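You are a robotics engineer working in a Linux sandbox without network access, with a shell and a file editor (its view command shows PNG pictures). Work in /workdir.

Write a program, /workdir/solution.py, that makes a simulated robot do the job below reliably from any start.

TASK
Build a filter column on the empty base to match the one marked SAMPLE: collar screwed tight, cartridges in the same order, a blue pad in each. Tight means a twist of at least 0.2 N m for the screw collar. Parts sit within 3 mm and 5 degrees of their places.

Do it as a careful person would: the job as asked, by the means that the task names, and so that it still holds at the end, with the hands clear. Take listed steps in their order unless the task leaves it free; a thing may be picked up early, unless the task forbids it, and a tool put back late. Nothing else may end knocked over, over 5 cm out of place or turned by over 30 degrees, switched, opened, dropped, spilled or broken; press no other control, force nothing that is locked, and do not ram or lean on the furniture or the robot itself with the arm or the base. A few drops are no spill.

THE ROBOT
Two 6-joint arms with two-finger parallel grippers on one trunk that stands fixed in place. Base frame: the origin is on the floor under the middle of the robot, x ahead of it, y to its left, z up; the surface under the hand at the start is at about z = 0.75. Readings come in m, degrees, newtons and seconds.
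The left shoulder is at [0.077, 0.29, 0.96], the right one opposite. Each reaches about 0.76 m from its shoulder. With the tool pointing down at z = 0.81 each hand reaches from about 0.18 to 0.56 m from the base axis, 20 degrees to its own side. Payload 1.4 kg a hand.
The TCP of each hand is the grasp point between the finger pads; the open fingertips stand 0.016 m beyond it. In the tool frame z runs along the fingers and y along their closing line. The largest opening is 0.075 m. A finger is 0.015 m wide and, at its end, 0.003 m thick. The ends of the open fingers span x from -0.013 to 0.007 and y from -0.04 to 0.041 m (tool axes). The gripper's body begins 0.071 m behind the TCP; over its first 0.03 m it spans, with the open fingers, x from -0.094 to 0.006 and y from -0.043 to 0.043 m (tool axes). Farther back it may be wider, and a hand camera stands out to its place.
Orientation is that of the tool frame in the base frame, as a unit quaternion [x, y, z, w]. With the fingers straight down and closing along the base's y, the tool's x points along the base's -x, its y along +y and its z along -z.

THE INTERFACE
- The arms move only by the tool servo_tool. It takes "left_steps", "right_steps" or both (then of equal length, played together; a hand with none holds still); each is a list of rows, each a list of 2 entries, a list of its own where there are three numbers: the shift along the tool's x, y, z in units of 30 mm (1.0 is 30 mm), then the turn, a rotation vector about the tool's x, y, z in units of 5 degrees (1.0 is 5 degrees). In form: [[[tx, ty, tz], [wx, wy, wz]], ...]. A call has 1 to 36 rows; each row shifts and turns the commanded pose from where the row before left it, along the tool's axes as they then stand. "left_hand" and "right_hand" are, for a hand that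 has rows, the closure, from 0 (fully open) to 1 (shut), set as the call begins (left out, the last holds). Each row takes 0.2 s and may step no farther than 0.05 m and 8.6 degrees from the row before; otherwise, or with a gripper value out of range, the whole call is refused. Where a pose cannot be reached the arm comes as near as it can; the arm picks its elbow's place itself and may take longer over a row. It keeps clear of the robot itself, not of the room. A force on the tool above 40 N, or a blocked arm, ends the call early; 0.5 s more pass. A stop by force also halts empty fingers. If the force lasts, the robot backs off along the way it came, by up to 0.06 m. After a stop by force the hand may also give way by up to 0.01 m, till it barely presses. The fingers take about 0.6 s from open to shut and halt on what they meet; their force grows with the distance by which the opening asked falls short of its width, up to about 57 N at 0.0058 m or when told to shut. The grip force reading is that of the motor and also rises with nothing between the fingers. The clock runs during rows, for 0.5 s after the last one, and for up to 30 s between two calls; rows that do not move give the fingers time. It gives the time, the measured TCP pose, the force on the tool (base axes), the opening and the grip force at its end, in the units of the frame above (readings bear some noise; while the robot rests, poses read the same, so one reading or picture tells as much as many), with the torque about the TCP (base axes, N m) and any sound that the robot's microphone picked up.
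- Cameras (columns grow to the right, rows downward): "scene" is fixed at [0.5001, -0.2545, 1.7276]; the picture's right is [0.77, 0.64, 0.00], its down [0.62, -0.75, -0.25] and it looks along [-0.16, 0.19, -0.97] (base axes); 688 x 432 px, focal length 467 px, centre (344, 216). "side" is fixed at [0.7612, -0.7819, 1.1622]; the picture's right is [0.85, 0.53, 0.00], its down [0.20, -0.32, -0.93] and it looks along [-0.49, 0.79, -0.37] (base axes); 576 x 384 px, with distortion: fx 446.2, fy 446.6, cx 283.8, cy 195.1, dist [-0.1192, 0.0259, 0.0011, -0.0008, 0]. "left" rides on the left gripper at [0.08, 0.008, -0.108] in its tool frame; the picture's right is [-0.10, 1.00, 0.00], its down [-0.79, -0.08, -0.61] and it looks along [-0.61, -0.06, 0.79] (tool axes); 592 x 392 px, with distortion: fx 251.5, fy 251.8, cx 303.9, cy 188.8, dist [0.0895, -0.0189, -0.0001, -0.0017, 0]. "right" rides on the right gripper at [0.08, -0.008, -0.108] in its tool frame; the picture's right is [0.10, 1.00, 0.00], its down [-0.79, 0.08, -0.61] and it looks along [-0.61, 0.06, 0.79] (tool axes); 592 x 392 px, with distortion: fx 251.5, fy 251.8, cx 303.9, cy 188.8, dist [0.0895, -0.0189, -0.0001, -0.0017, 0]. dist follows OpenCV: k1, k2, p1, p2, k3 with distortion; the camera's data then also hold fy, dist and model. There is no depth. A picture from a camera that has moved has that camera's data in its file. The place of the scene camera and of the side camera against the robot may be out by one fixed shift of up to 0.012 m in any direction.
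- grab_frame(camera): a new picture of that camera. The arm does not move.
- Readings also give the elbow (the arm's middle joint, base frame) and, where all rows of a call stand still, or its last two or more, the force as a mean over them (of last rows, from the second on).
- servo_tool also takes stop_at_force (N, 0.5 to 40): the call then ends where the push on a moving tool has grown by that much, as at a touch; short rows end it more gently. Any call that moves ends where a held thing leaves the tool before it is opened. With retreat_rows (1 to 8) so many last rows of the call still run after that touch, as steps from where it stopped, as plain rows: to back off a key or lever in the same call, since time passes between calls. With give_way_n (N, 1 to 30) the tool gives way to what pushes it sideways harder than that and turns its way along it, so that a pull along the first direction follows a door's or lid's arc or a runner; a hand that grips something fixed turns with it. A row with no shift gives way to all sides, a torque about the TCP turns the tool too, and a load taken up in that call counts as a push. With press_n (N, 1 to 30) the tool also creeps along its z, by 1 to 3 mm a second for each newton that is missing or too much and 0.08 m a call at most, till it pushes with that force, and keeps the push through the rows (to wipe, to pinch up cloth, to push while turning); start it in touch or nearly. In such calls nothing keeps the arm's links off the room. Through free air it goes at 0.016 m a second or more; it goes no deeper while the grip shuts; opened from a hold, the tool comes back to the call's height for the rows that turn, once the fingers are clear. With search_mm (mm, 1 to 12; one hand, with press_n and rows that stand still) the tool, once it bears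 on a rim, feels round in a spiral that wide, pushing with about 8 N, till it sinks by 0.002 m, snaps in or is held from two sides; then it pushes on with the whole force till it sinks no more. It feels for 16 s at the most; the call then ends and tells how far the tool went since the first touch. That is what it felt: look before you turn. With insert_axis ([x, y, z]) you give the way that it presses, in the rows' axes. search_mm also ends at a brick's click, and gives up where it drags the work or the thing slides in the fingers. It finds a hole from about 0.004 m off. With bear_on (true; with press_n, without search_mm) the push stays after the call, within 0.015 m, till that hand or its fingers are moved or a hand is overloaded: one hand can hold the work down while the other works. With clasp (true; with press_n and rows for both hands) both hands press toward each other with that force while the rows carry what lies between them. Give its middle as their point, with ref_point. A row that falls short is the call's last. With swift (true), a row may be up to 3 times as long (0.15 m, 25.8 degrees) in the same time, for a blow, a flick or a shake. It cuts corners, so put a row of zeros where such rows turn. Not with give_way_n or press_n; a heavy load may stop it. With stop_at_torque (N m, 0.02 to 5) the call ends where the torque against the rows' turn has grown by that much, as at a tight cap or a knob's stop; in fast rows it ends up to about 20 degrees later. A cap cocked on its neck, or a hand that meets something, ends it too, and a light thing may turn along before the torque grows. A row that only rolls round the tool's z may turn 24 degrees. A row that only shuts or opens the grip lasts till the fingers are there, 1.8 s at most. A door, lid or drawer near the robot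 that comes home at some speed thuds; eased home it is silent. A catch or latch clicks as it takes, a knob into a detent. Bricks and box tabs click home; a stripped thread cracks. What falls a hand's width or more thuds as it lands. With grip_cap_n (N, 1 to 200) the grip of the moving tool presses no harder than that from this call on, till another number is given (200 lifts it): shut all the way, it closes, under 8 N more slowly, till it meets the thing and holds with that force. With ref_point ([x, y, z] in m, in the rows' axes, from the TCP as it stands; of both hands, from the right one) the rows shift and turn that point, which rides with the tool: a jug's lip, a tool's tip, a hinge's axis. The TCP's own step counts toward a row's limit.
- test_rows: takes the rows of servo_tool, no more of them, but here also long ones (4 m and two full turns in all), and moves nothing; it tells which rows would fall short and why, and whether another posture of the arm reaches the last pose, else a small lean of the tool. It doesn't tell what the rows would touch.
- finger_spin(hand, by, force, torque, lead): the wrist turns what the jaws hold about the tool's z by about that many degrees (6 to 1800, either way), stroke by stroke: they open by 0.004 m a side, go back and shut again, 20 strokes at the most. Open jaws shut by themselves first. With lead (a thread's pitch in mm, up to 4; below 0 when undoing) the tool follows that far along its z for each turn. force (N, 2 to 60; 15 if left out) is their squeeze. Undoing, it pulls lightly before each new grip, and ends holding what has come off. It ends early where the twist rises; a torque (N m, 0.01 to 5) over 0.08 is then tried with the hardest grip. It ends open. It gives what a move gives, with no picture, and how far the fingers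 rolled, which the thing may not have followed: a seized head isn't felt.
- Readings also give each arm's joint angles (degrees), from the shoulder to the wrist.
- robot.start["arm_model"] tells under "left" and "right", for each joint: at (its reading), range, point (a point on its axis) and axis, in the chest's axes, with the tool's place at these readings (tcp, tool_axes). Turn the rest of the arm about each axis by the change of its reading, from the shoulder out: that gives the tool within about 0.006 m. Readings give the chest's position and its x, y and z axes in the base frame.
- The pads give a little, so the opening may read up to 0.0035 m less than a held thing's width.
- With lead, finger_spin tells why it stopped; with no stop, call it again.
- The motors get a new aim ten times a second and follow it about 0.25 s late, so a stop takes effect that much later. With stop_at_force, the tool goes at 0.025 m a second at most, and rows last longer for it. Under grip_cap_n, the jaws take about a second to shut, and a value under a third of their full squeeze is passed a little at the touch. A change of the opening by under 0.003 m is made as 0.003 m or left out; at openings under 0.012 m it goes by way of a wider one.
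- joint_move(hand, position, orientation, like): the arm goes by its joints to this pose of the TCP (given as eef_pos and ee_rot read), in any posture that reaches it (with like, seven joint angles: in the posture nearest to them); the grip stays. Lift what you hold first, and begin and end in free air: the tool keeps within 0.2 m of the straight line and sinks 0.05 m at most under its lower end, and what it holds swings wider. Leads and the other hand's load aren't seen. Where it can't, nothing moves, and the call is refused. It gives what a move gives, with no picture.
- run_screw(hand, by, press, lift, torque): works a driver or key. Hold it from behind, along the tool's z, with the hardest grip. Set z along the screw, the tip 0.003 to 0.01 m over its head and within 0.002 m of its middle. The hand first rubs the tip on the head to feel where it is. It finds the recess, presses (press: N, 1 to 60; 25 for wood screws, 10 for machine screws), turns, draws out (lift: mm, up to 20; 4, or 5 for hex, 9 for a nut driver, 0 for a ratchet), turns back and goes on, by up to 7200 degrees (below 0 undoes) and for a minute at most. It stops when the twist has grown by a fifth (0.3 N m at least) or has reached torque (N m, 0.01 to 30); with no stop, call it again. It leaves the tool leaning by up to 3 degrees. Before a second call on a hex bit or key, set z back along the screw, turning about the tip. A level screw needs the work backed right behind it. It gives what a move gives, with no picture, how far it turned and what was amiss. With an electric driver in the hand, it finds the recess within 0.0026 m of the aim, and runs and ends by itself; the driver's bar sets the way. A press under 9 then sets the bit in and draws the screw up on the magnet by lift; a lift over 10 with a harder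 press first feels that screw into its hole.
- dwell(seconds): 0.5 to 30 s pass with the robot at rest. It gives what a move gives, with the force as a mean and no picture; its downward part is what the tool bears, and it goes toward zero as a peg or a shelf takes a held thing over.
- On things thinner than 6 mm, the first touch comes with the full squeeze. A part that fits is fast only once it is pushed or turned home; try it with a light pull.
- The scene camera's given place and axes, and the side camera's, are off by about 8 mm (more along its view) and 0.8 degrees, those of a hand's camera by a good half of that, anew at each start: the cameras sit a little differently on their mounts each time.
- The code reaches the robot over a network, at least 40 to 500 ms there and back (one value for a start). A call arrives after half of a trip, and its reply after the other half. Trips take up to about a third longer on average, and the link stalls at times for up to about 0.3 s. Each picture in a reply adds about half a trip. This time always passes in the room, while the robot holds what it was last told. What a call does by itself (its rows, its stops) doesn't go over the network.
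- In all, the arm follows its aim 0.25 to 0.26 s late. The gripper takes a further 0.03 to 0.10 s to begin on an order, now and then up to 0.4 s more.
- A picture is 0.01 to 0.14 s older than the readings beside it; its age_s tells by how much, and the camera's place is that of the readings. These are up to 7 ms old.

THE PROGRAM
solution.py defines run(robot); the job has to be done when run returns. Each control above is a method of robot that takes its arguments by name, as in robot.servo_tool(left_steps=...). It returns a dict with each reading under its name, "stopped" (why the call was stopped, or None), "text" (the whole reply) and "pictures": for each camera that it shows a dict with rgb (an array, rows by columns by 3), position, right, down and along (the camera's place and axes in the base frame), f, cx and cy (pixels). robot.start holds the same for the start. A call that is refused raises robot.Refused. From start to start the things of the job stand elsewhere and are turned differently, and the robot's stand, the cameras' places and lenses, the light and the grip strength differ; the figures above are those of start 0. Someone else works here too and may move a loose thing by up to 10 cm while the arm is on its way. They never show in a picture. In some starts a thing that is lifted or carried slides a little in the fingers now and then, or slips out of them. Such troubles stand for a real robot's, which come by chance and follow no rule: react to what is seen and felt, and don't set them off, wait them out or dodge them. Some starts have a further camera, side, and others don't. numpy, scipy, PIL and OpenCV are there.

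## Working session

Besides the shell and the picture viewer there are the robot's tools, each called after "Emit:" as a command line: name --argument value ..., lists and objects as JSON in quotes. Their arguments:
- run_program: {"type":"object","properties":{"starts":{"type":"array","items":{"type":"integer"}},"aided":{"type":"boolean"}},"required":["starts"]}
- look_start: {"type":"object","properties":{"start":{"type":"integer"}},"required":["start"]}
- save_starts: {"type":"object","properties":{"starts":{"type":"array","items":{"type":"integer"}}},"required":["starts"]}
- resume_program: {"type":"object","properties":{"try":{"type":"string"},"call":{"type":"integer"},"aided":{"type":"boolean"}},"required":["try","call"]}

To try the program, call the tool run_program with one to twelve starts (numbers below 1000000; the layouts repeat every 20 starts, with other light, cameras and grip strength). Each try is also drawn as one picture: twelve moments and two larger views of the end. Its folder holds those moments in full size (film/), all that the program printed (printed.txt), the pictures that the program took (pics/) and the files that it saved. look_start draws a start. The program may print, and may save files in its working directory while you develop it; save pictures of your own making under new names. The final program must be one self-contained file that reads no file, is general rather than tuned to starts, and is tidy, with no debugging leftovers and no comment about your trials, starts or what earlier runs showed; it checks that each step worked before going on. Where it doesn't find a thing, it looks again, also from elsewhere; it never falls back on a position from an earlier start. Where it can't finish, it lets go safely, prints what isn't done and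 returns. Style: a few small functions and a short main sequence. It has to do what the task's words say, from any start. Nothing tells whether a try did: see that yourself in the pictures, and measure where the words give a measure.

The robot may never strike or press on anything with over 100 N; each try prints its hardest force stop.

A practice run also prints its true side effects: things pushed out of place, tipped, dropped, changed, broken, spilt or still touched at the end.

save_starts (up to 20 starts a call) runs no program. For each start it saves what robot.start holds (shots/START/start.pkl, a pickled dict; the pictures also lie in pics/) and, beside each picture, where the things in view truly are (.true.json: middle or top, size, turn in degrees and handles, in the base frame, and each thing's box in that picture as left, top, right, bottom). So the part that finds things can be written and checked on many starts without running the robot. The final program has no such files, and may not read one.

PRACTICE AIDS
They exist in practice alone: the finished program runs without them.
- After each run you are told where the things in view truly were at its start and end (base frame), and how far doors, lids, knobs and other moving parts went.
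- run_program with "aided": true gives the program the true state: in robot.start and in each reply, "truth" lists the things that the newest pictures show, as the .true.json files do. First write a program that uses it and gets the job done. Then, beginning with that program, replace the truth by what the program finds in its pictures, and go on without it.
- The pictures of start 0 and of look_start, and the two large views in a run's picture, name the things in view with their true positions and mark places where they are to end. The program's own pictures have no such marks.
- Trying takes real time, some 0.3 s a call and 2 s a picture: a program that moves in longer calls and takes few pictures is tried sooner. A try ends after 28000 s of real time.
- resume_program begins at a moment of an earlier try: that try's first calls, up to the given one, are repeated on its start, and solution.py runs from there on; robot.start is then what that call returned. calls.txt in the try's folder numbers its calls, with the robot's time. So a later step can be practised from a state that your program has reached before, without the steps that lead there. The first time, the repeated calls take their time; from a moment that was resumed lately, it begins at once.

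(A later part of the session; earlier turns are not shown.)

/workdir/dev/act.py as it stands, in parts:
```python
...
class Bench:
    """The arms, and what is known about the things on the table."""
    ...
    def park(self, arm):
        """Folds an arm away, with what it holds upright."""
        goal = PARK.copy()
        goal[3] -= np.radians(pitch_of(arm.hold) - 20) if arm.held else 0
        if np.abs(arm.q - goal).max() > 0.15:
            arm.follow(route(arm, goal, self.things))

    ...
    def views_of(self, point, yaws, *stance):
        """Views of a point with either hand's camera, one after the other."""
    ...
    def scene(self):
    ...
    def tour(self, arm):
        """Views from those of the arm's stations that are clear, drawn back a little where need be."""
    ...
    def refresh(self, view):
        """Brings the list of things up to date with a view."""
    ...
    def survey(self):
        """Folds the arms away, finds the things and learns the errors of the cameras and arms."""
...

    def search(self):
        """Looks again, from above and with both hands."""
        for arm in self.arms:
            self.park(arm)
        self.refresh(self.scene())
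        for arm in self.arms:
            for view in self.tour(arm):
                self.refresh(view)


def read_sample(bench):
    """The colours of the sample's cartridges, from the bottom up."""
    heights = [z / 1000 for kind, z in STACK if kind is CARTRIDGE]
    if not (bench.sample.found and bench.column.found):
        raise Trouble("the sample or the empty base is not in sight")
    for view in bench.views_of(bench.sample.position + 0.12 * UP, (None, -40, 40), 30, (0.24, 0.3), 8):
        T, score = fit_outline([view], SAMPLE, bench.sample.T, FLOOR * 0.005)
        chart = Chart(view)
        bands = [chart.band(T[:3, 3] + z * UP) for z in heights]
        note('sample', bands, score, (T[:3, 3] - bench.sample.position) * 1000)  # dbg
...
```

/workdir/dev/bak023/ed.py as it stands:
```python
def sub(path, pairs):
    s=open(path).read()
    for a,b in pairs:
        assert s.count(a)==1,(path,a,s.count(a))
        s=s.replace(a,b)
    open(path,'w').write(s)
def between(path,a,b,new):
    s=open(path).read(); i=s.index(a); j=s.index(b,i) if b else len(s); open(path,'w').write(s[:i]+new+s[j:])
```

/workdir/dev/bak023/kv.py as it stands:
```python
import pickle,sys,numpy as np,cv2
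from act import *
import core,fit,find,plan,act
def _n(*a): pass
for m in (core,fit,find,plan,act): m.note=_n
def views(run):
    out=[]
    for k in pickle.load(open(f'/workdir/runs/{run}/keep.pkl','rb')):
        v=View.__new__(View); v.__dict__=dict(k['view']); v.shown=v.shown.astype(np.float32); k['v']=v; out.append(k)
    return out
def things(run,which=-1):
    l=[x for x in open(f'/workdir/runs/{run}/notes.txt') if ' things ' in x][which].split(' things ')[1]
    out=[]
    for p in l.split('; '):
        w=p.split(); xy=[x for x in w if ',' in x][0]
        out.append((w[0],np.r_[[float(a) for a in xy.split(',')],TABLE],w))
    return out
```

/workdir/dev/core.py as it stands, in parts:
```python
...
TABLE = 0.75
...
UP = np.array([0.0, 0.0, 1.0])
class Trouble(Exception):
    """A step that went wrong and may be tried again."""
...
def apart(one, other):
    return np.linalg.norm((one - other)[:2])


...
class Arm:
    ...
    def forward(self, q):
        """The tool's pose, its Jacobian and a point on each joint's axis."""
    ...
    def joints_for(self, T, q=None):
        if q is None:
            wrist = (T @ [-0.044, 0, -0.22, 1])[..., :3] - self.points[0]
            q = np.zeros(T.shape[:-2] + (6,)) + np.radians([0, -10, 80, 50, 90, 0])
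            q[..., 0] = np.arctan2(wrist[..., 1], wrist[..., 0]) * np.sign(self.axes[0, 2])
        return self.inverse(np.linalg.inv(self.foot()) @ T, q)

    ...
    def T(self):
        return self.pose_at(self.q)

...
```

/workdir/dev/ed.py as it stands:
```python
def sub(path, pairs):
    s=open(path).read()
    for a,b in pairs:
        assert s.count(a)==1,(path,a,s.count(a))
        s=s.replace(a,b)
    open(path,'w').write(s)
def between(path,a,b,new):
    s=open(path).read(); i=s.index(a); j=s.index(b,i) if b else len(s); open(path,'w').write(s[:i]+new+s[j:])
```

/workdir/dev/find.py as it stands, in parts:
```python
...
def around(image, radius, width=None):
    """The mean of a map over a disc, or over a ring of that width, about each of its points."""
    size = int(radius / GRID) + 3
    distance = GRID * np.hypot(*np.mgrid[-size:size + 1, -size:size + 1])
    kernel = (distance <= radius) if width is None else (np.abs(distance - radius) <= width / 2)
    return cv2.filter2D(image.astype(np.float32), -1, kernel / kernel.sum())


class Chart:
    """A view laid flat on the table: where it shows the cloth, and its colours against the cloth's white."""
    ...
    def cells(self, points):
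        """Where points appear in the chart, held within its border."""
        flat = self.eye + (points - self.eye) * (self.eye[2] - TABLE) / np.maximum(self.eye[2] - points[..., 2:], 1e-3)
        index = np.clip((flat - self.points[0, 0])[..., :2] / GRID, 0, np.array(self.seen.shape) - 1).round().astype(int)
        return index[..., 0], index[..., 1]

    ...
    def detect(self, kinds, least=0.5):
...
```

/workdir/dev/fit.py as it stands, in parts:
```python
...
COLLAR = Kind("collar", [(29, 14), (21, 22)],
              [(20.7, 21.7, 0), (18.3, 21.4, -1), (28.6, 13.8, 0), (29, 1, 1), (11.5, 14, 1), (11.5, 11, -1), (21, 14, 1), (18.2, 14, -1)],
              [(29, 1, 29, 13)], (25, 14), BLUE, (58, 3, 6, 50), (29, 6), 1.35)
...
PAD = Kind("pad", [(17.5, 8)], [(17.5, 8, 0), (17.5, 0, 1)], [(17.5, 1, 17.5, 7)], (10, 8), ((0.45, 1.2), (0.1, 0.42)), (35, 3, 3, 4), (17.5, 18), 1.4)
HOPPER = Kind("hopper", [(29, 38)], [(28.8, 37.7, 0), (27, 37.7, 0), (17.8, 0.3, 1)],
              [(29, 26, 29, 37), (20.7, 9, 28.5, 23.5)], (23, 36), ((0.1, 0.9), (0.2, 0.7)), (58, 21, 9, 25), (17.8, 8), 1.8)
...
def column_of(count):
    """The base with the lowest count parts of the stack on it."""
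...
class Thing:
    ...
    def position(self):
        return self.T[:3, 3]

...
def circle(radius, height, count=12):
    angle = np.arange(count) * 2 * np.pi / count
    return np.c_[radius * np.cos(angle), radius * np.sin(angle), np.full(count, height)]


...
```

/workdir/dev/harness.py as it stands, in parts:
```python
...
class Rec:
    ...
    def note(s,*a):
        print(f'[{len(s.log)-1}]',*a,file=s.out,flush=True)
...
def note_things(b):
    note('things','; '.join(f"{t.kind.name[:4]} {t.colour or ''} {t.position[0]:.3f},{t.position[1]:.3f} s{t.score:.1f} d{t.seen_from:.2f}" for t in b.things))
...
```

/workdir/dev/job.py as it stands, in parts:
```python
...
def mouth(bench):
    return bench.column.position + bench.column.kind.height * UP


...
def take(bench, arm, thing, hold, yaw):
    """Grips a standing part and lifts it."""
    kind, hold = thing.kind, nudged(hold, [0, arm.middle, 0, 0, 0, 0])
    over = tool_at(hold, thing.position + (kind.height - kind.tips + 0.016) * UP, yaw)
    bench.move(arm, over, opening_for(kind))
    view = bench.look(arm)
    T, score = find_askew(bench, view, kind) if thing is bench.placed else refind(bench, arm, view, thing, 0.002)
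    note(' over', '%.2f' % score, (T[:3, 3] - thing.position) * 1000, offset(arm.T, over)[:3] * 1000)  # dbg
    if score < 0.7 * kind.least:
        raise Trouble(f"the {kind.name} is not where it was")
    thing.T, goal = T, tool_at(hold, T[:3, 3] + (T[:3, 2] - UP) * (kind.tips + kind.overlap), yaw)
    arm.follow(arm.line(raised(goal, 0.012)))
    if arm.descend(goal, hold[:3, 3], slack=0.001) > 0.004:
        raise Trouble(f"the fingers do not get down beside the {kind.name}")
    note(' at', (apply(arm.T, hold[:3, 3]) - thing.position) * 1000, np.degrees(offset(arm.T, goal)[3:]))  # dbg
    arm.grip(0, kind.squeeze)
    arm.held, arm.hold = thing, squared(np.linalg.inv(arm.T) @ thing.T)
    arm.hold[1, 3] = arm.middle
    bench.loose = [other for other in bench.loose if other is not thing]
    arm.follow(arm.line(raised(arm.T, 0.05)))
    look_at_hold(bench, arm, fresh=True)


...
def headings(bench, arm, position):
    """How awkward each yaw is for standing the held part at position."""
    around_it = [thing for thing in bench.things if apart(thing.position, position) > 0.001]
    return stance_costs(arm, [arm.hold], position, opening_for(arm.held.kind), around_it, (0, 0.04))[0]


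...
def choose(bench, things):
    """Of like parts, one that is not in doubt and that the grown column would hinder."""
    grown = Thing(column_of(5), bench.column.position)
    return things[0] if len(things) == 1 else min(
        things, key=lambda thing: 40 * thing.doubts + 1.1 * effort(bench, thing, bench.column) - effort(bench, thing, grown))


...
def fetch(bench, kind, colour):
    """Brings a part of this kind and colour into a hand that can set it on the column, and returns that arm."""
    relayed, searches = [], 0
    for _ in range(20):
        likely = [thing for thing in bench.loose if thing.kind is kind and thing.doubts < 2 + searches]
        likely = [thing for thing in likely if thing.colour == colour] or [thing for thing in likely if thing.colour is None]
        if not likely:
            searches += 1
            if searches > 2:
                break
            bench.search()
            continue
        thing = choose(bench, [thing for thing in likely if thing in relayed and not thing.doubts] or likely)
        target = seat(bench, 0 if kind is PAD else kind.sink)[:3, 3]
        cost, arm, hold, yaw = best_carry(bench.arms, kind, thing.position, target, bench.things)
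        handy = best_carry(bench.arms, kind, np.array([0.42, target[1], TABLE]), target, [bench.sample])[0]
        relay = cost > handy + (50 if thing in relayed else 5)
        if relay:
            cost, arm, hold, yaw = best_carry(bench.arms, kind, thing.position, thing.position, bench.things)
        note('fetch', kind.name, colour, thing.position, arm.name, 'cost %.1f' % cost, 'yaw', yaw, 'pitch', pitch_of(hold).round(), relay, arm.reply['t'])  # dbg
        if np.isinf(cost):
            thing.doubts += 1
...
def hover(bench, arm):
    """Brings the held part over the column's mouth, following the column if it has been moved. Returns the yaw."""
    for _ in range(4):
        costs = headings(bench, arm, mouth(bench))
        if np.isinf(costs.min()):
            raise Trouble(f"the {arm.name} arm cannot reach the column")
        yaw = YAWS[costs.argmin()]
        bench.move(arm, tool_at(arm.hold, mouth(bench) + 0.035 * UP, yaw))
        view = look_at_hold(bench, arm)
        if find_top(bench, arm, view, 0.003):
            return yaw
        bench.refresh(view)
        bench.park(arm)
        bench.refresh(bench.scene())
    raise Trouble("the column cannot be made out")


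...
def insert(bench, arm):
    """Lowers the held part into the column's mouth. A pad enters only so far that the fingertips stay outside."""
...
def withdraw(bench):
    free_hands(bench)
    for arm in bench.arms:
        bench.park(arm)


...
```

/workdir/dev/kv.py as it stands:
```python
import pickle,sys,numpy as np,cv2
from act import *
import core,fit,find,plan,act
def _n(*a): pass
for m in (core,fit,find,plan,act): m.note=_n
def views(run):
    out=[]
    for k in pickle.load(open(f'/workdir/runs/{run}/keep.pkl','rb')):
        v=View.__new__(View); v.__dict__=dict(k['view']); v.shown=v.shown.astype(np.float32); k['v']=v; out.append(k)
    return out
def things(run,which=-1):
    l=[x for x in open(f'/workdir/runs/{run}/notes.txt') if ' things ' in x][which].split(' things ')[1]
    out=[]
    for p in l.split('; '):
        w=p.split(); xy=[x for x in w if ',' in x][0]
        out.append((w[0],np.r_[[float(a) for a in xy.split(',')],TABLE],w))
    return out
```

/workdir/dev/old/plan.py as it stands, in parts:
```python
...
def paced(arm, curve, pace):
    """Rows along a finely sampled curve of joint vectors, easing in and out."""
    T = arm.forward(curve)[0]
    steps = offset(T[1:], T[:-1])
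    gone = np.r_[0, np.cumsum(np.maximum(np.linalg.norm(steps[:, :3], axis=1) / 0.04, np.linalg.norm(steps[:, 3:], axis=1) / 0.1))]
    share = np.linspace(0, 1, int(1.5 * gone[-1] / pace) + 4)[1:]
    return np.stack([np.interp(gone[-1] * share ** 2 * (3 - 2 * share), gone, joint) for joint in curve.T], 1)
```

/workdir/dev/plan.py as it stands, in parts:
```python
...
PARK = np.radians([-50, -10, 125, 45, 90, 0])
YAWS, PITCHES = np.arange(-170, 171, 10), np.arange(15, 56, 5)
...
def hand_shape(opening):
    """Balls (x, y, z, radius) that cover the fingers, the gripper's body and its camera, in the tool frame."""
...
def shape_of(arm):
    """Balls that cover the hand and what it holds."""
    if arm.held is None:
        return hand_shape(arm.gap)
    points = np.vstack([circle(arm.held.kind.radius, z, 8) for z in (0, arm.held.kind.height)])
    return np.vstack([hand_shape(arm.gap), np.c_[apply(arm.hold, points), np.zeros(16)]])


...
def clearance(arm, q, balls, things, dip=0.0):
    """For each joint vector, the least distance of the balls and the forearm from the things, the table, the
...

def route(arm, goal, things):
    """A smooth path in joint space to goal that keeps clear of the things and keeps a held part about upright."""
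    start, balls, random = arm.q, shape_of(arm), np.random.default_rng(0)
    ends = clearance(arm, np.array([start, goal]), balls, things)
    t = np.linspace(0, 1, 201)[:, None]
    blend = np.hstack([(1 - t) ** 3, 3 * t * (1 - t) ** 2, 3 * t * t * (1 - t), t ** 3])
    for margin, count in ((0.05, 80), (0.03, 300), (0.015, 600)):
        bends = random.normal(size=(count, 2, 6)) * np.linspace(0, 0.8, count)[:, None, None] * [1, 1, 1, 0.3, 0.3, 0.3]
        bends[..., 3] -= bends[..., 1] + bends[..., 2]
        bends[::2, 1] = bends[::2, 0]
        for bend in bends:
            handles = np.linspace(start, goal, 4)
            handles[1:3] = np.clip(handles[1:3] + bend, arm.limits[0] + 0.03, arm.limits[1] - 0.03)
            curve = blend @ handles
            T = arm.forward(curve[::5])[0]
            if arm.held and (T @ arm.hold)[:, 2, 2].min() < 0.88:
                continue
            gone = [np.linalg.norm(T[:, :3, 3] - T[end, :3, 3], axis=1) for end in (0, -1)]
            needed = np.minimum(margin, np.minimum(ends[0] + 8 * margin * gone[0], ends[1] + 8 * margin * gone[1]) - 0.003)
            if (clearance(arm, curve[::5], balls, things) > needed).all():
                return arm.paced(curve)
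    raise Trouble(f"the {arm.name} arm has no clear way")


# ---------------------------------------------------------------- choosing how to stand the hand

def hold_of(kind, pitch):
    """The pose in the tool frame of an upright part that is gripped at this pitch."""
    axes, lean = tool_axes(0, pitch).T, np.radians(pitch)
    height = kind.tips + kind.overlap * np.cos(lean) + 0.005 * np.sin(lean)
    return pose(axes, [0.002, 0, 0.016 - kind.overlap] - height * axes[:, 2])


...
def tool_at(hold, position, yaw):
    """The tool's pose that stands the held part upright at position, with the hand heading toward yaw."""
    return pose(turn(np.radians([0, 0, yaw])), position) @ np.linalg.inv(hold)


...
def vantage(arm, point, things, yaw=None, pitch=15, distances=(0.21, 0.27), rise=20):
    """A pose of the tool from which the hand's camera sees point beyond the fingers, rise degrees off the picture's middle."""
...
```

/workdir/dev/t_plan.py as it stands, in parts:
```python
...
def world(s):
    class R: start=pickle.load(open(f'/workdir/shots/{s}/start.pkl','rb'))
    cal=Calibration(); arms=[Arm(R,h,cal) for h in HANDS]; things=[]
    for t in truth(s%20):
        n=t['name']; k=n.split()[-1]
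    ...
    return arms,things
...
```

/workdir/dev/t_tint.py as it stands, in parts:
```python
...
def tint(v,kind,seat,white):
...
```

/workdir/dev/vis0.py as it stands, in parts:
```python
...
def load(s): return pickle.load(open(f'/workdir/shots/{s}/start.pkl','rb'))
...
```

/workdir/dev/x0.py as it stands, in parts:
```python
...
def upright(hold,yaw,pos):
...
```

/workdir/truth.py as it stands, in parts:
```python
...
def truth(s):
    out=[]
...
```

View /tmp/a.png

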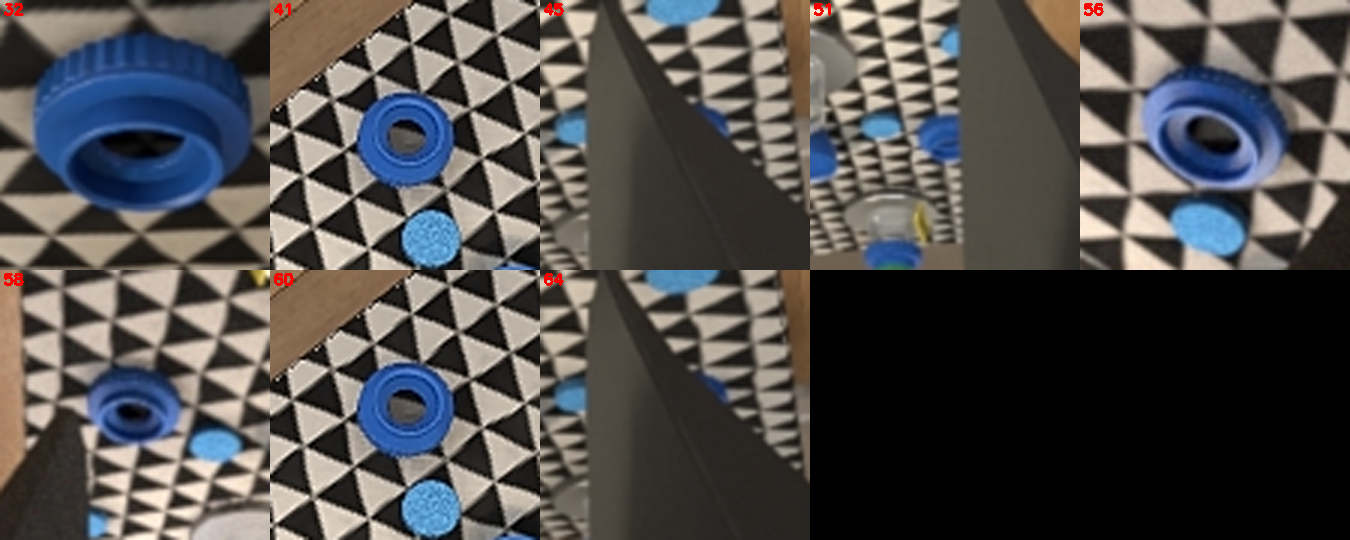

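```bash
cd /workdir/dev; python - <<'E'
from ov import *
V={k['call']:k for k in views('037_start250')}; P=np.array([0.383,0.133,TABLE])
for call in (53,56,58):
    c=Chart(V[call]['v']); kind=COLLAR; radius,height=np.array(kind.face)/1000
    scale=(c.eye[2]-TABLE)/(c.eye[2]-TABLE-height); low,high=np.array(kind.tint).T
    match=c.seen&((c.tint[...,:2]>low)&(c.tint[...,:2]<high)).all(2)&(c.tint[...,2]<0.1)
    cell=c.cells(P+height*UP); ring=c.cells(P+circle(radius,height,16))
    print(call,around(match,radius*scale,0.004)[cell],around(match,(kind.radius+0.012)*scale,0.004)[cell],around(c.cloth,kind.radius+0.025,0.02)[c.cells(P)],c.seen[ring].mean())
    print(c.tint[ring].T.round(2))
E
python ov.py 037_start246 562,567,577 3 220,380,30,230; grep -vE '   d |band|refind' ../runs/037_start246/notes.txt | sed -n '/^\[54[0-9]\]/,/^\[563\]/p;/^\[625\]/,/^\[660\]/p' | cut -c1-120 | head -30;  grep -E 'fetch pad|set down' ../runs/037_start247/notes.txt
```

```text
53 0.45454547 0.13214286 0.25675675 0.5
[[ 0.67  0.35  0.28  0.    0.    0.    0.    0.    0.    0.    0.    0.57
   0.6   0.64  0.68  0.68]
 [ 0.29  0.46  0.5   0.    0.    0.    0.    0.    0.    0.    0.    0.4
   0.4   0.39  0.37  0.35]
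 [-0.08 -0.15 -0.17 -0.    0.    0.    0.    0.    0.    0.   -0.   -0.09
  -0.09 -0.08 -0.08 -0.08]]
56 0.5192308 0.06690141 0.757371 1.0
[[ 0.8   1.01  0.98  0.87  0.65  0.43  0.42  0.48  0.63  0.81  0.9   0.89
   0.65  0.39  0.34  0.49]
 [ 0.17  0.12  0.11  0.13  0.21  0.36  0.38  0.37  0.26  0.19  0.17  0.16
   0.2   0.28  0.33  0.26]
 [-0.07 -0.05 -0.04 -0.05 -0.08 -0.12 -0.12 -0.11 -0.1  -0.07 -0.06 -0.06
  -0.07 -0.1  -0.13 -0.12]]
58 0.9146341 0.018115943 0.6701474 1.0
[[ 0.82  0.74  0.62  0.55  0.49  0.5   0.59  0.7   0.79  0.83  0.66  0.38
   0.26  0.31  0.51  0.78]
 [ 0.24  0.27  0.31  0.31  0.3   0.3   0.27  0.23  0.2   0.22  0.23  0.34
   0.39  0.32  0.23  0.24]
 [-0.09 -0.09 -0.1  -0.1  -0.1  -0.11 -0.11 -0.1  -0.08 -0.08 -0.08 -0.14
  -0.18 -0.15 -0.1  -0.09]]
[544]   sync [-0.08 -0.18  0.23 -0.39 -0.07 -0.13] None
[545]  confirm pad None True [1.69] [1.07 0.38 0.  ]
[547]  over 1.87 [0.86 2.   0.  ] [-1.02 -3.03 -3.42]
[556]  at [ 0.57 -0.64 -1.02] [0.11 0.09 0.05]
[559]   hold pad 30.2 [ 6.81 -0.44 18.3 ] 2.02 2.06 [0.12 0.05 1.35] 0.3 [-0.39]
[562]   hold pad 30.2 [ 5.78 -0.39 17.43] 1.96 1.96 [-0.    0.    0.28] 0.0 
[562]   top cartridge 0.58 [-2.48 -0.38  0.  ]
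[567]   hold pad 30.2 [ 5.58 -0.39 17.23] 1.91 1.91 [0.   0.   0.04] 0.0 
[567]   top cartridge 0.53 [3.69 2.42 0.  ]
[572]   hold pad 30.2 [ 5.55 -0.39 17.2 ] 1.89 1.89 [-0.   -0.    0.03] 0.0 
[572]   top cartridge 0.57 [-1.62 -0.01  0.  ]
[577]   hold pad 30.2 [ 5.53 -0.39 17.18] 1.94 1.94 [-0.    0.   -0.09] -0.0 
[577]   top cartridge 0.57 [-1.48  0.    0.  ]
[580] TROUBLE the column cannot be made out
[583]  set down [0.37 0.08 0.75] 50
[585]   hold pad 30.2 [ 5.6  -0.39 17.25] 1.94 1.94 [-0.   0.  -0.2] -0.0 
[625] fetch pad None [0.37 0.08 0.75] right cost 1.7 yaw 50 pitch 45.0 False 1110.2
[625] fetch pad None [0.37 0.08 0.75] right cost 1.7 yaw 50 pitch 45.0 False 1110.2
[629]   look True 36 [-0.78  0.03  0.56]
[629]   look True 36 [-0.78  0.03  0.56]
[629]  confirm pad None True [2.17] [-0.59 -2.95  0.  ]
[629]  confirm pad None True [2.17] [-0.59 -2.95  0.  ]
[631]  over 1.85 [0.26 0.96 0.  ] [-3.05 -5.04 -6.59]
[631]  over 1.85 [0.26 0.96 0.  ] [-3.05 -5.04 -6.59]
[640]  at [-0.35 -1.89 -1.71] [-0.54  0.38 -0.12]
[640]  at [-0.35 -1.89 -1.71] [-0.54  0.38 -0.12]
[643]   hold pad 29.0 [ 5.   -0.39 18.77] 1.65 1.74 [-0.23 -0.05  0.42] 1.2 [-0.48]
[643]   hold pad 29.0 [ 5.   -0.39 18.77] 1.65 1.74 [-0.23 -0.05  0.42] 1.2 [-0.48]
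[645]   hold pad 29.0 [ 4.87 -0.44 18.3 ] 2.04 2.04 [-0.    0.    0.22] 0.0 
[645]   hold pad 29.0 [ 4.87 -0.44 18.3 ] 2.04 2.04 [-0.    0.    0.22] 0.0 
[252] fetch pad None [0.38 0.12 0.75] right cost 0.3 yaw 50 pitch 20.0 False 428.1
[326] fetch pad None [0.64 0.04 0.75] right cost 18.1 yaw 50 pitch 50.0 True 547.6
[361] fetch pad None [0.39 0.   0.75] right cost 0.3 yaw 40 pitch 20.0 False 617.1
[430] fetch pad None [0.37 0.2  0.75] right cost 1.0 yaw 60 pitch 35.0 False 760.0
[509] fetch pad None [0.64 0.04 0.75] right cost 18.0 yaw 40 pitch 50.0 True 885.1
[529]  set down [ 0.37 -0.07  0.75] 0
[547] fetch pad None [ 0.37 -0.07  0.75] right cost 0.7 yaw 40 pitch 30.0 False 955.4
```

View /tmp/a.png

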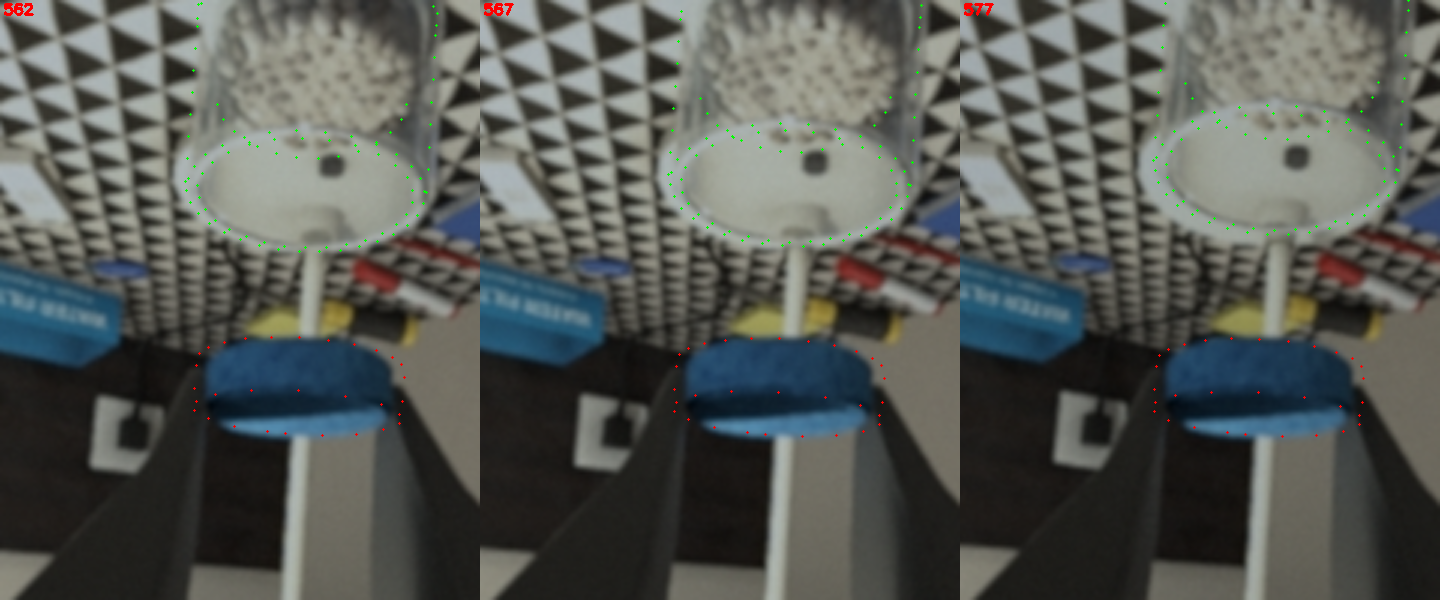

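```bash
cd /workdir/dev; cat > t_247.py <<'E'
from t_plan import *
from job import *
np.set_printoptions(precision=3,suppress=True)
log=pickle.load(open('/workdir/runs/037_start247/log.pkl','rb'))
arms,things=world(7); col=[t for t in things if t.colour=='column'][0]; col.kind=column_of(3)
things=[t for t in things if t.colour not in('screw','quartz','carbon')]
arm=arms[0]; p=[t for t in things if t.kind is PAD and t.position[0]>0.6][0]
for yaw in (50,40):
    hold=hold_of(PAD,50); v=vantage(arm,p.position+0.008*UP,things,yaw-30,20); arm.reading=arm.aim=arm.joints_for(v)[0]; arm.gap=0.075
    goal=arm.joints_for(tool_at(hold,p.position+0.021*UP,yaw))[0]
    print(yaw,np.degrees(arm.q),np.degrees(goal),clearance(arm,np.array([arm.q,goal]),shape_of(arm),things),clearance(arm,goal,hand_shape(0.06),things))
    for start in (arm.q,PARK):
        arm.reading=arm.aim=start
        try: print(len(route(arm,goal,things)))
        except Trouble as e: print(e)
E
python t_247.py
```

```text
50 [ 26.912  48.103  67.586  25.051  81.617 -10.107] [ 26.711  75.165  39.409  17.84   72.355 -15.474] [0.016 0.009] 0.00937976015271311
the right arm has no clear way
the right arm has no clear way
40 [ 26.912  48.103  67.586  25.051  81.617 -10.107] [28.498 72.177 45.882 12.514 81.198 -7.459] [0.016 0.008] 0.009067067574799671
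20
the right arm has no clear way
```

```bash
cd /workdir/dev; cat > t_tint2.py <<'E'
from kv import *
import os,glob
sys.path.append('/workdir'); os.chdir('/workdir'); from truth import truth
def score():
    good=bad=0; wrong=[]
    for run in sorted(glob.glob('runs/037*'))+sorted(glob.glob('runs/036*'))[4:]:
        run=run[5:]; s=int(run[9:]); tr=[(t['name'].split()[-1],np.array(t['centre'])) for t in truth(s%20)]
        for k in views(run):
            if k['call']>25 or not (k['hand'] is None or k['v'].located): continue
            for new in Chart(k['v']).detect([COLLAR,HOPPER,PAD]):
                sure=new.score>(0.6 if new.seen_from>0.8 else new.kind.least if new.seen_from<0.43 else 9)
                if not sure or new.kind is PAD: continue
                n,c=min(tr,key=lambda t:apart(t[1],new.position))
                if n==new.kind.name and apart(c,new.position)<0.04: good+=1
                else: bad+=1; wrong.append((s,k['call'],new.kind.name[:3],n[:3],round(float(new.score),1)))
    print(good,bad,wrong)
score()
COLLAR.tint=((0.2,1.1),(0.1,0.7)); HOPPER.tint=((0.1,1.1),(0.1,0.7)); score()
E
python t_tint2.py
```

```text
77 19 [(240, 5, 'hop', 'col', 1.3), (241, 5, 'hop', 'col', 1.6), (243, 5, 'hop', 'col', 1.4), (244, 5, 'hop', 'col', 1.5), (244, 22, 'hop', 'col', 2.0), (245, 5, 'hop', 'col', 1.6), (245, 22, 'hop', 'col', 1.9), (245, 24, 'hop', 'col', 1.8), (246, 5, 'hop', 'col', 1.5), (247, 5, 'hop', 'col', 1.6), (248, 5, 'hop', 'col', 1.8), (248, 5, 'hop', 'hop', 1.4), (249, 5, 'hop', 'col', 1.7), (250, 5, 'hop', 'col', 1.6), (255, 5, 'hop', 'col', 1.6), (232, 5, 'hop', 'col', 1.4), (233, 5, 'hop', 'col', 1.7), (234, 5, 'hop', 'col', 1.7), (235, 5, 'hop', 'col', 1.6)]
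78 26 [(240, 5, 'col', 'col', 1.3), (240, 5, 'hop', 'col', 1.3), (241, 5, 'hop', 'col', 1.6), (241, 5, 'hop', 'col', 1.4), (243, 5, 'hop', 'col', 1.4), (244, 5, 'hop', 'col', 1.5), (244, 22, 'hop', 'col', 2.0), (245, 5, 'hop', 'col', 1.6), (245, 22, 'hop', 'col', 1.9), (245, 24, 'hop', 'col', 1.8), (246, 5, 'hop', 'col', 1.5), (247, 5, 'hop', 'col', 1.6), (247, 5, 'hop', 'col', 1.2), (247, 22, 'hop', 'col', 1.9), (248, 5, 'hop', 'col', 1.8), (248, 5, 'hop', 'col', 1.4), (248, 5, 'hop', 'hop', 1.4), (249, 5, 'hop', 'col', 1.7), (250, 5, 'hop', 'col', 1.6), (255, 5, 'hop', 'col', 1.6), (255, 5, 'hop', 'col', 1.3), (232, 5, 'hop', 'col', 1.4), (233, 5, 'hop', 'col', 1.7), (234, 5, 'hop', 'col', 1.7), (234, 5, 'col', 'col', 1.1), (235, 5, 'hop', 'col', 1.6)]
```

```bash
cd /workdir/dev; cat > /tmp/e.py <<'E'
import sys; sys.path.insert(0,'/workdir/dev')
from ed import *
s=open('plan.py').read()
a=s.index('def route('); b=s.index('# ---------------------------------------------------------------- choosing')
new='''def upright(arm, q):
    """Whether what the hand holds stands about upright at these joint vectors."""
    return (arm.forward(q)[0] @ arm.hold)[..., 2, 2] > 0.88 if arm.held else np.ones(q.shape[:-1], bool)


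def curve_between(arm, start, goal, things):
    """A smooth curve in joint space that keeps clear of the things, or None."""
    balls, random = shape_of(arm), np.random.default_rng(0)
    ends = clearance(arm, np.array([start, goal]), balls, things)
    t = np.linspace(0, 1, 201)[:, None]
    blend = np.hstack([(1 - t) ** 3, 3 * t * (1 - t) ** 2, 3 * t * t * (1 - t), t ** 3])
    for margin, count in ((0.05, 80), (0.03, 300), (0.015, 600)):
        bends = random.normal(size=(count, 2, 6)) * np.linspace(0, 0.8, count)[:, None, None] * [1, 1, 1, 0.3, 0.3, 0.3]
        bends[..., 3] -= bends[..., 1] + bends[..., 2]
        bends[::2, 1] = bends[::2, 0]
        for bend in bends:
            handles = np.linspace(start, goal, 4)
            handles[1:3] = np.clip(handles[1:3] + bend, arm.limits[0] + 0.03, arm.limits[1] - 0.03)
            q = blend[::5] @ handles
            places = arm.forward(q)[0][:, :3, 3]
            gone = [np.linalg.norm(places - places[end], axis=1) for end in (0, -1)]
            needed = np.minimum(margin, np.minimum(ends[0] + 8 * margin * gone[0], ends[1] + 8 * margin * gone[1]) - 0.003)
            if upright(arm, q).all() and (clearance(arm, q, balls, things) > needed).all():
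                return blend @ handles
    return None


def way_out(arm, q, things):
    """Small steps in joint space that lead from q to where there is more room."""
    balls, random, steps = shape_of(arm), np.random.default_rng(0), [q]
    for _ in range(40):
        near = np.clip(steps[-1] + random.normal(size=(100, 6)) * 0.012, *arm.limits)
        room = np.where(upright(arm, near), clearance(arm, near, balls, things), -1)
        steps.append(near[room.argmax()])
        if room.max() > 0.04:
            break
    return np.array(steps)


def route(arm, goal, things):
    """A path in joint space to goal that keeps clear of the things and keeps a held part about upright."""
    curve = curve_between(arm, arm.q, goal, things)
    if curve is not None:
        return arm.paced(curve)
    out, back = way_out(arm, arm.q, things), way_out(arm, goal, things)[::-1]
    curve = curve_between(arm, out[-1], back[0], things)
    if curve is None:
        raise Trouble(f"the {arm.name} arm has no clear way")
    return np.vstack([out[1:], arm.paced(curve), back[1:]])


'''
open('plan.py','w').write(s[:a]+new+s[b:])
E
python /tmp/e.py; time python t_247.py; cat >> t_247.py <<'E'
w=way_out(arm,goal,things); print(len(w),clearance(arm,w,shape_of(arm),things)); print(arm.forward(w)[0][::3,:3,3]); print(np.degrees(w[::3]).round())
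E
python t_247.py | tail -32
```

```text
50 [ 26.912  48.103  67.586  25.051  81.617 -10.107] [ 26.711  75.165  39.409  17.84   72.355 -15.474] [0.016 0.009] 0.00937976015271311
23
49
40 [ 26.912  48.103  67.586  25.051  81.617 -10.107] [28.498 72.177 45.882 12.514 81.198 -7.459] [0.016 0.008] 0.009067067574799671
20
52
50 [ 26.912  48.103  67.586  25.051  81.617 -10.107] [ 26.711  75.165  39.409  17.84   72.355 -15.474] [0.016 0.009] 0.00937976015271311
23
49
40 [ 26.912  48.103  67.586  25.051  81.617 -10.107] [28.498 72.177 45.882 12.514 81.198 -7.459] [0.016 0.008] 0.009067067574799671
20
52
7 [0.008 0.015 0.023 0.029 0.033 0.039 0.043]
[[0.638 0.036 0.79 ]
 [0.665 0.032 0.844]
 [0.689 0.026 0.884]]
[[ 28.  72.  46.  13.  81.  -7.]
 [ 27.  69.  44.  11.  79.  -8.]
 [ 26.  68.  41.   8.  81. -11.]]
real	0m10.926s
user	0m10.956s
sys	0m0.092s
```

```bash
cd /workdir/dev; cat > /tmp/e.py <<'E'
import sys; sys.path.insert(0,'/workdir/dev')
from ed import *
sub('plan.py',[('random.normal(size=(100, 6)) * 0.012','random.normal(size=(100, 6)) * 0.006')])
sub('act.py',[('''    def search(self):
        """Looks again, from above and with both hands."""
        for arm in self.arms:
            self.park(arm)
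        self.refresh(self.scene())
        for arm in self.arms:
            for view in self.tour(arm):
                self.refresh(view)
''','''    def search(self):
        """Looks again, from above and with both hands."""
        for arm in self.arms:
            self.park(arm)
        self.refresh(self.scene())
        for arm in self.arms:
            for view in self.tour(arm):
                self.refresh(view)

    def comb(self, wanted):
        """Has a close look at what was only seen from afar, then at the table bit by bit, till wanted() finds something."""
        spots = [thing.position for thing in self.loose if thing.seen_from > 0.43 and thing.position[0] < 0.7]
        for spot in spots + [np.array([x, y, TABLE]) for x in (0.38, 0.58) for y in np.arange(-0.45, 0.4, 0.16)]:
            if wanted():
                break
            for view in islice(self.views_of(spot, (None,)), 1):
                note(' comb', spot)  # dbg
                self.refresh(view)
''')])
sub('job.py',[('''    relayed, searches = [], 0
    for _ in range(20):
        likely = [thing for thing in bench.loose if thing.kind is kind and thing.doubts < 2 + searches]
        likely = [thing for thing in likely if thing.colour == colour] or [thing for thing in likely if thing.colour is None]
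        if not likely:
            searches += 1
            if searches > 2:
                break
            bench.search()
            continue
        thing = choose(bench, [thing for thing in likely if thing in relayed and not thing.doubts] or likely)
''','''    def likely():
        things = [thing for thing in bench.loose if thing.kind is kind and thing.doubts < 2 + searches]
        return [thing for thing in things if thing.colour == colour] or [thing for thing in things if thing.colour is None]

    relayed, searches = [], 0
    for _ in range(25):
        if not likely():
            searches += 1
            if searches > 3:
                break
            bench.search()
            bench.comb(likely)
            continue
        thing = choose(bench, [thing for thing in likely() if thing in relayed and not thing.doubts] or likely())
'''),
('''    if score < 0.7 * kind.least:
        raise Trouble(f"the {kind.name} is not where it was")
''','''    if score < 0.7 * kind.least:
        bench.refresh(view)
        raise Trouble(f"the {kind.name} is not where it was")
'''),
('''    for _ in range(4):
        costs = headings(bench, arm, mouth(bench))
''','''    tried = np.zeros(len(YAWS))
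    for _ in range(4):
        costs = headings(bench, arm, mouth(bench)) + tried
'''),
('''            return yaw
        bench.refresh(view)
''','''            return yaw
        tried += 5 * (np.abs(YAWS - yaw) < 20)
        bench.refresh(view)
'''),
])
E
python /tmp/e.py; sed -n '/^def refresh/,/^    def survey/p;/    def refresh/,/return chart/p' act.py | head -30; cat inject.py
```

```text
    def refresh(self, view):
        """Brings the list of things up to date with a view."""
        chart = Chart(view)
        self.track(chart, self.sample, self.column)
        self.track(chart, self.column, self.sample)
        for thing in filter(None, (self.sample, self.column, self.placed)):
            chart.blot(thing)
        self.loose = [thing for thing in self.loose if not chart.bare(thing)]
        for new in chart.detect(LOOSE):
            old = min(self.loose, key=lambda thing: apart(thing.position, new.position), default=None)
            sure = new.score > (0.6 if new.seen_from > 0.8 else new.kind.least if new.seen_from < 0.43 else np.inf)
            if old is None or apart(old.position, new.position) > 0.028:
                old = new
                self.loose += [new] * bool(sure)
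            elif new.kind is old.kind:
                old.score = max(old.score, new.score)
                if new.seen_from < max(old.seen_from, 0.3) and (sure or old.seen_from > 0.5 or apart(old.position, new.position) < 0.008):
                    old.T, old.seen_from, old.doubts = new.T, new.seen_from, min(old.doubts, 1) if sure else old.doubts
            elif sure and new.seen_from < 0.5 and (new.score > old.score or old.seen_from > 0.5 or old.doubts):
                old.kind, old.T, old.score, old.seen_from, old.doubts = new.kind, new.T, new.score, new.seen_from, 0
            old.colour = (chart.colour(old) or old.colour) if old.kind is CARTRIDGE else None
        return chart

CAP=3000
_insert,_take,COUNT=insert,take,{}
DROPS=set()
BAD={('cartridge',2):(5,3),('pad',1):(7,2),('pad',3):(-7,2),('hopper',1):(0,4),('cover',1):(-4,2)}
def take(bench,arm,thing,hold,yaw):
    _take(bench,arm,thing,hold,yaw)
    n=COUNT['t',thing.kind.name]=COUNT.get(('t',thing.kind.name),0)+1
    if (thing.kind.name,n) in DROPS:
        arm.grip(opening_for(thing.kind)); raise Trouble('INJECTED drop '+thing.kind.name)
def insert(bench,arm):
    kind=arm.held.kind; n=COUNT['i',kind.name]=COUNT.get(('i',kind.name),0)+1
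    if (kind.name,n) not in BAD: return _insert(bench,arm)
    yaw=hover(bench,arm); note('INJECTED bad',kind.name)
    arm.follow(arm.line(tool_at(arm.hold,mouth(bench)+0.014*UP,yaw),0.005)); find_top(bench,arm,look_at_hold(bench,arm),0.001,0.6)
    goal=tool_at(arm.hold,mouth(bench)+turn(np.radians([0,0,yaw]))@np.r_[BAD[kind.name,n],0]/1000,yaw)
    arm.descend(goal,arm.hold[:3,3],-0.008 if kind is PAD else -0.0005)
    note('  released at',(apply(arm.T,arm.hold[:3,3])-mouth(bench))*1000)
```

```bash
cd /workdir/dev; cat > /tmp/e.py <<'E'
import sys; sys.path.insert(0,'/workdir/dev')
from ed import *
sub('act.py',[('islice(self.views_of(spot, (None,)), 1)','islice(self.views_of(spot, (None,), 15, (0.27, 0.32)), 1)')])
sub('job.py',[('''    def likely():
        things = [thing for thing in bench.loose if thing.kind is kind and thing.doubts < 2 + searches]
''','''    def likely(patience=0):
        things = [thing for thing in bench.loose if thing.kind is kind and thing.doubts < 2 + patience]
'''),
('''        if not likely():
''','''        things = likely(searches)
        if not things:
'''),
('''[thing for thing in likely() if thing in relayed and not thing.doubts] or likely())''','''[thing for thing in things if thing in relayed and not thing.doubts] or things)''')])
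E
python /tmp/e.py; cat > inject2.py <<'E'

def experiment(robot):
    bench=Bench(robot); bench.survey(); note_things(bench)
    bench.loose=[t for t in bench.loose if t.seen_from>0.43]
    bench.comb(lambda: False); note_things(bench)
    withdraw(bench); note('done',bench.arms[0].reply['t'])
E
./mk.sh core.py fit.py find.py plan.py act.py harness.py job.py inject2.py
```

```text
(no output)
```

Emit:
run_program --starts '[250,253,254]'

```text
start 250: the program ran to its end; ended at 224 s after 68 calls; force stops 0; side effects: none; picture: runs/038_start250/film.png
truly, at the start (base frame, m): column base middle [0.499, -0.016, 0.778], turned -3.0 degrees; quartz cartridge middle [0.463, -0.2, 0.772], turned 178.0 degrees; strainer pad middle [0.369, 0.357, 0.754], turned 46.0 degrees; carbon cartridge middle [0.392, -0.175, 0.772], turned 51.0 degrees; strainer pad middle [0.364, -0.015, 0.754], turned 124.0 degrees; porcelain cartridge middle [0.375, -0.291, 0.772], turned 154.0 degrees; strainer pad middle [0.646, 0.073, 0.754], turned -60.0 degrees; granite cartridge middle [0.47, -0.301, 0.772], turned 29.0 degrees; strainer pad middle [0.446, 0.102, 0.754], turned 4.0 degrees; filling hopper middle [0.517, 0.101, 0.769], turned -88.0 degrees; dust cover middle [0.351, -0.096, 0.762], turned -179.0 degrees; screw collar middle [0.366, 0.089, 0.761], turned 33.0 degrees; sample column middle [0.47, 0.297, 0.88], turned -90.0 degrees; porcelain sand sachet middle [0.675, -0.29, 0.758]; jar lid middle [0.715, -0.368, 0.805], turned -90.0 degrees
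truly, at the end (base frame, m): column base middle [0.499, -0.016, 0.778], turned -3.0 degrees; quartz cartridge middle [0.463, -0.2, 0.772], turned 178.0 degrees; strainer pad middle [0.369, 0.357, 0.754], turned 46.0 degrees; carbon cartridge middle [0.392, -0.175, 0.772], turned 51.0 degrees; strainer pad middle [0.364, -0.015, 0.754], turned 124.0 degrees; porcelain cartridge middle [0.375, -0.291, 0.772], turned 154.0 degrees; strainer pad middle [0.646, 0.073, 0.754], turned -60.0 degrees; granite cartridge middle [0.47, -0.301, 0.772], turned 29.0 degrees; strainer pad middle [0.446, 0.102, 0.754], turned 4.0 degrees; filling hopper middle [0.517, 0.101, 0.769], turned -88.0 degrees; dust cover middle [0.351, -0.096, 0.762], turned -179.0 degrees; screw collar middle [0.366, 0.089, 0.761], turned 33.0 degrees; sample column middle [0.47, 0.297, 0.88], turned -90.0 degrees
truly, parts that move: lamp button slides from 0 (shut) to 3 (open) mm: -0 at the start, -0 to -0 on the way, -0 at the end

start 253: the program ran to its end; ended at 170 s after 62 calls; force stops 0; side effects: none; picture: runs/038_start253/film.png
truly, at the start (base frame, m): column base middle [0.54, -0.172, 0.778], turned -91.0 degrees; quartz cartridge middle [0.555, -0.376, 0.772], turned 121.0 degrees; strainer pad middle [0.382, -0.112, 0.754], turned 3.0 degrees; carbon cartridge middle [0.419, -0.385, 0.772], turned -166.0 degrees; strainer pad middle [0.456, 0.21, 0.754], turned -17.0 degrees; porcelain cartridge middle [0.428, -0.302, 0.772], turned -94.0 degrees; strainer pad middle [0.391, 0.134, 0.754], turned -116.0 degrees; granite cartridge middle [0.506, -0.455, 0.772], turned -126.0 degrees; strainer pad middle [0.637, -0.145, 0.754], turned -85.0 degrees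; filling hopper middle [0.533, -0.3, 0.769], turned 178.0 degrees; dust cover middle [0.423, -0.193, 0.762], turned -102.0 degrees; screw collar middle [0.475, -0.049, 0.761], turned -146.0 degrees; sample column middle [0.511, 0.088, 0.88], turned -93.0 degrees
truly, at the end (base frame, m): column base middle [0.54, -0.172, 0.778], turned -91.0 degrees; quartz cartridge middle [0.555, -0.376, 0.772], turned 121.0 degrees; strainer pad middle [0.382, -0.112, 0.754], turned 3.0 degrees; carbon cartridge middle [0.419, -0.385, 0.772], turned -166.0 degrees; strainer pad middle [0.456, 0.21, 0.754], turned -17.0 degrees; porcelain cartridge middle [0.428, -0.302, 0.772], turned -94.0 degrees; strainer pad middle [0.391, 0.134, 0.754], turned -116.0 degrees; granite cartridge middle [0.506, -0.455, 0.772], turned -126.0 degrees; strainer pad middle [0.637, -0.145, 0.754], turned -85.0 degrees; filling hopper middle [0.533, -0.3, 0.769], turned 178.0 degrees; dust cover middle [0.423, -0.193, 0.762], turned -102.0 degrees; screw collar middle [0.475, -0.049, 0.761], turned -146.0 degrees
truly, parts that move: lamp button slides from 0 (shut) to 3 (open) mm: -0 at the start, -0 to -0 on the way, -0 at the end

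start 254: the program ran to its end; ended at 189 s after 65 calls; force stops 0; side effects: none; picture: runs/038_start254/film.png
truly, at the start (base frame, m): column base middle [0.587, 0.05, 0.778], turned 71.0 degrees; quartz cartridge middle [0.414, -0.195, 0.772], turned 172.0 degrees; strainer pad middle [0.466, 0.144, 0.754], turned 51.0 degrees; carbon cartridge middle [0.424, -0.086, 0.772], turned 143.0 degrees; strainer pad middle [0.411, 0.296, 0.754], turned 88.0 degrees; porcelain cartridge middle [0.522, -0.112, 0.772], turned 94.0 degrees; strainer pad middle [0.387, 0.085, 0.754], turned -126.0 degrees; granite cartridge middle [0.496, -0.291, 0.772], turned 13.0 degrees; strainer pad middle [0.416, 0.222, 0.754], turned -69.0 degrees; filling hopper middle [0.571, 0.183, 0.769], turned 159.0 degrees; dust cover middle [0.527, -0.182, 0.762], turned 86.0 degrees; screw collar middle [0.448, 0.012, 0.761], turned -7.0 degrees; sample column middle [0.542, 0.302, 0.88], turned -92.0 degrees
truly, at the end (base frame, m): column base middle [0.587, 0.05, 0.778], turned 71.0 degrees; quartz cartridge middle [0.414, -0.195, 0.772], turned 172.0 degrees; strainer pad middle [0.466, 0.144, 0.754], turned 51.0 degrees; carbon cartridge middle [0.424, -0.086, 0.772], turned 143.0 degrees; strainer pad middle [0.411, 0.296, 0.754], turned 88.0 degrees; porcelain cartridge middle [0.522, -0.112, 0.772], turned 94.0 degrees; strainer pad middle [0.387, 0.085, 0.754], turned -126.0 degrees; granite cartridge middle [0.496, -0.291, 0.772], turned 13.0 degrees; strainer pad middle [0.416, 0.222, 0.754], turned -69.0 degrees; filling hopper middle [0.571, 0.183, 0.769], turned 159.0 degrees; dust cover middle [0.527, -0.182, 0.762], turned 86.0 degrees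; screw collar middle [0.448, 0.012, 0.761], turned -7.0 degrees; sample column middle [0.542, 0.302, 0.88], turned -92.0 degrees
truly, parts that move: lamp button slides from 0 (shut) to 3 (open) mm: -0 at the start, -0 to -0 on the way, -0 at the end
```

```bash
cd /workdir/runs; for s in 250 253 254; do grep ' things ' 038_start$s/notes.txt | tail -2 | sed 's/colu  [^;]*;//g' | cut -c1-520; grep -c comb 038_start$s/notes.txt; grep -E 'look|Trace|Error' 038_start$s/notes.txt | head -3; done; cd ../dev;  ./mk.sh core.py fit.py find.py plan.py act.py harness.py job.py; python names.py ../solution.py
```

```text
[24] things   pad  0.440,0.104 s2.5 d0.39; pad  0.642,0.078 s2.3 d0.46; pad  0.361,-0.015 s2.4 d0.32; pad  0.360,0.357 s2.8 d0.35; cove  0.346,-0.096 s2.0 d0.35; hopp  0.510,0.103 s2.5 d0.45; coll  0.360,0.090 s2.2 d0.37; cart white 0.469,-0.298 s1.4 d0.28; cart green 0.460,-0.198 s1.4 d0.30; cart black 0.390,-0.175 s1.3 d0.26; cart yellow 0.374,-0.291 s1.8 d0.25; cart  0.703,-0.200 s0.7 d1.05
[60] things   pad  0.641,0.077 s2.7 d0.32; hopp  0.512,0.103 s2.8 d0.27; cart  0.703,-0.200 s0.7 d1.05; pad  0.441,0.103 s3.0 d0.24; cart green 0.456,-0.198 s1.1 d0.32; cart yellow 0.374,-0.290 s1.7 d0.29; cart black 0.392,-0.175 s1.1 d0.27; pad  0.359,-0.016 s2.7 d0.25; coll  0.360,0.090 s2.3 d0.30; pad  0.361,0.357 s2.7 d0.26; cart black 0.584,0.442 s0.8 d0.27
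14
[26] things   pad  0.384,0.144 s2.8 d0.27; pad  0.635,-0.131 s2.6 d0.34; pad  0.380,-0.103 s2.7 d0.28; hopp  0.533,-0.288 s2.9 d0.31; cove  0.423,-0.183 s2.3 d0.28; coll  0.470,-0.038 s2.2 d0.30; cart  0.553,-0.363 s1.3 d0.40; cart yellow 0.429,-0.292 s1.1 d0.29; cart black 0.422,-0.375 s1.0 d0.32; cart  0.513,-0.445 s0.8 d0.41; pad  0.448,0.221 s2.7 d0.29
[54] things   hopp  0.534,-0.289 s2.9 d0.26; cart yellow 0.430,-0.293 s1.4 d0.26; cart green 0.560,-0.360 s1.4 d0.23; cart black 0.423,-0.375 s1.0 d0.29; pad  0.380,-0.104 s2.7 d0.28; cove  0.423,-0.183 s2.5 d0.28; coll  0.471,-0.039 s2.2 d0.27; pad  0.385,0.143 s2.8 d0.28; pad  0.446,0.220 s2.4 d0.30; cart  0.509,-0.444 s1.0 d0.23; pad  0.636,-0.130 s2.7 d0.30; cart  0.412,0.245 s0.8 d0.41
12
[29] things   pad  0.456,0.143 s2.7 d0.28; pad  0.405,0.223 s2.8 d0.26; pad  0.375,0.085 s2.7 d0.28; pad  0.400,0.296 s2.7 d0.26; coll  0.434,0.011 s2.1 d0.35; hopp  0.561,0.183 s2.7 d0.36; cart yellow 0.506,-0.113 s1.3 d0.31; cart  0.484,-0.293 s1.3 d0.29; cove  0.516,-0.184 s2.2 d0.32; cart green 0.401,-0.196 s1.6 d0.25; cart black 0.413,-0.087 s0.9 d0.29; hopp  0.736,0.281 s0.7 d0.83
[57] things   hopp  0.736,0.281 s0.7 d0.83; cart green 0.401,-0.196 s1.3 d0.27; cart yellow 0.510,-0.113 s1.8 d0.24; pad  0.375,0.085 s2.6 d0.30; cart black 0.412,-0.087 s1.4 d0.26; cart white 0.484,-0.294 s0.8 d0.33; pad  0.454,0.143 s2.6 d0.33; coll  0.434,0.011 s2.2 d0.29; pad  0.404,0.222 s2.8 d0.28; pad  0.400,0.297 s2.7 d0.28; hopp  0.560,0.182 s2.8 d0.26; cove  0.513,-0.183 s1.0 d0.26
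12
undefined set() unused ['run']
```

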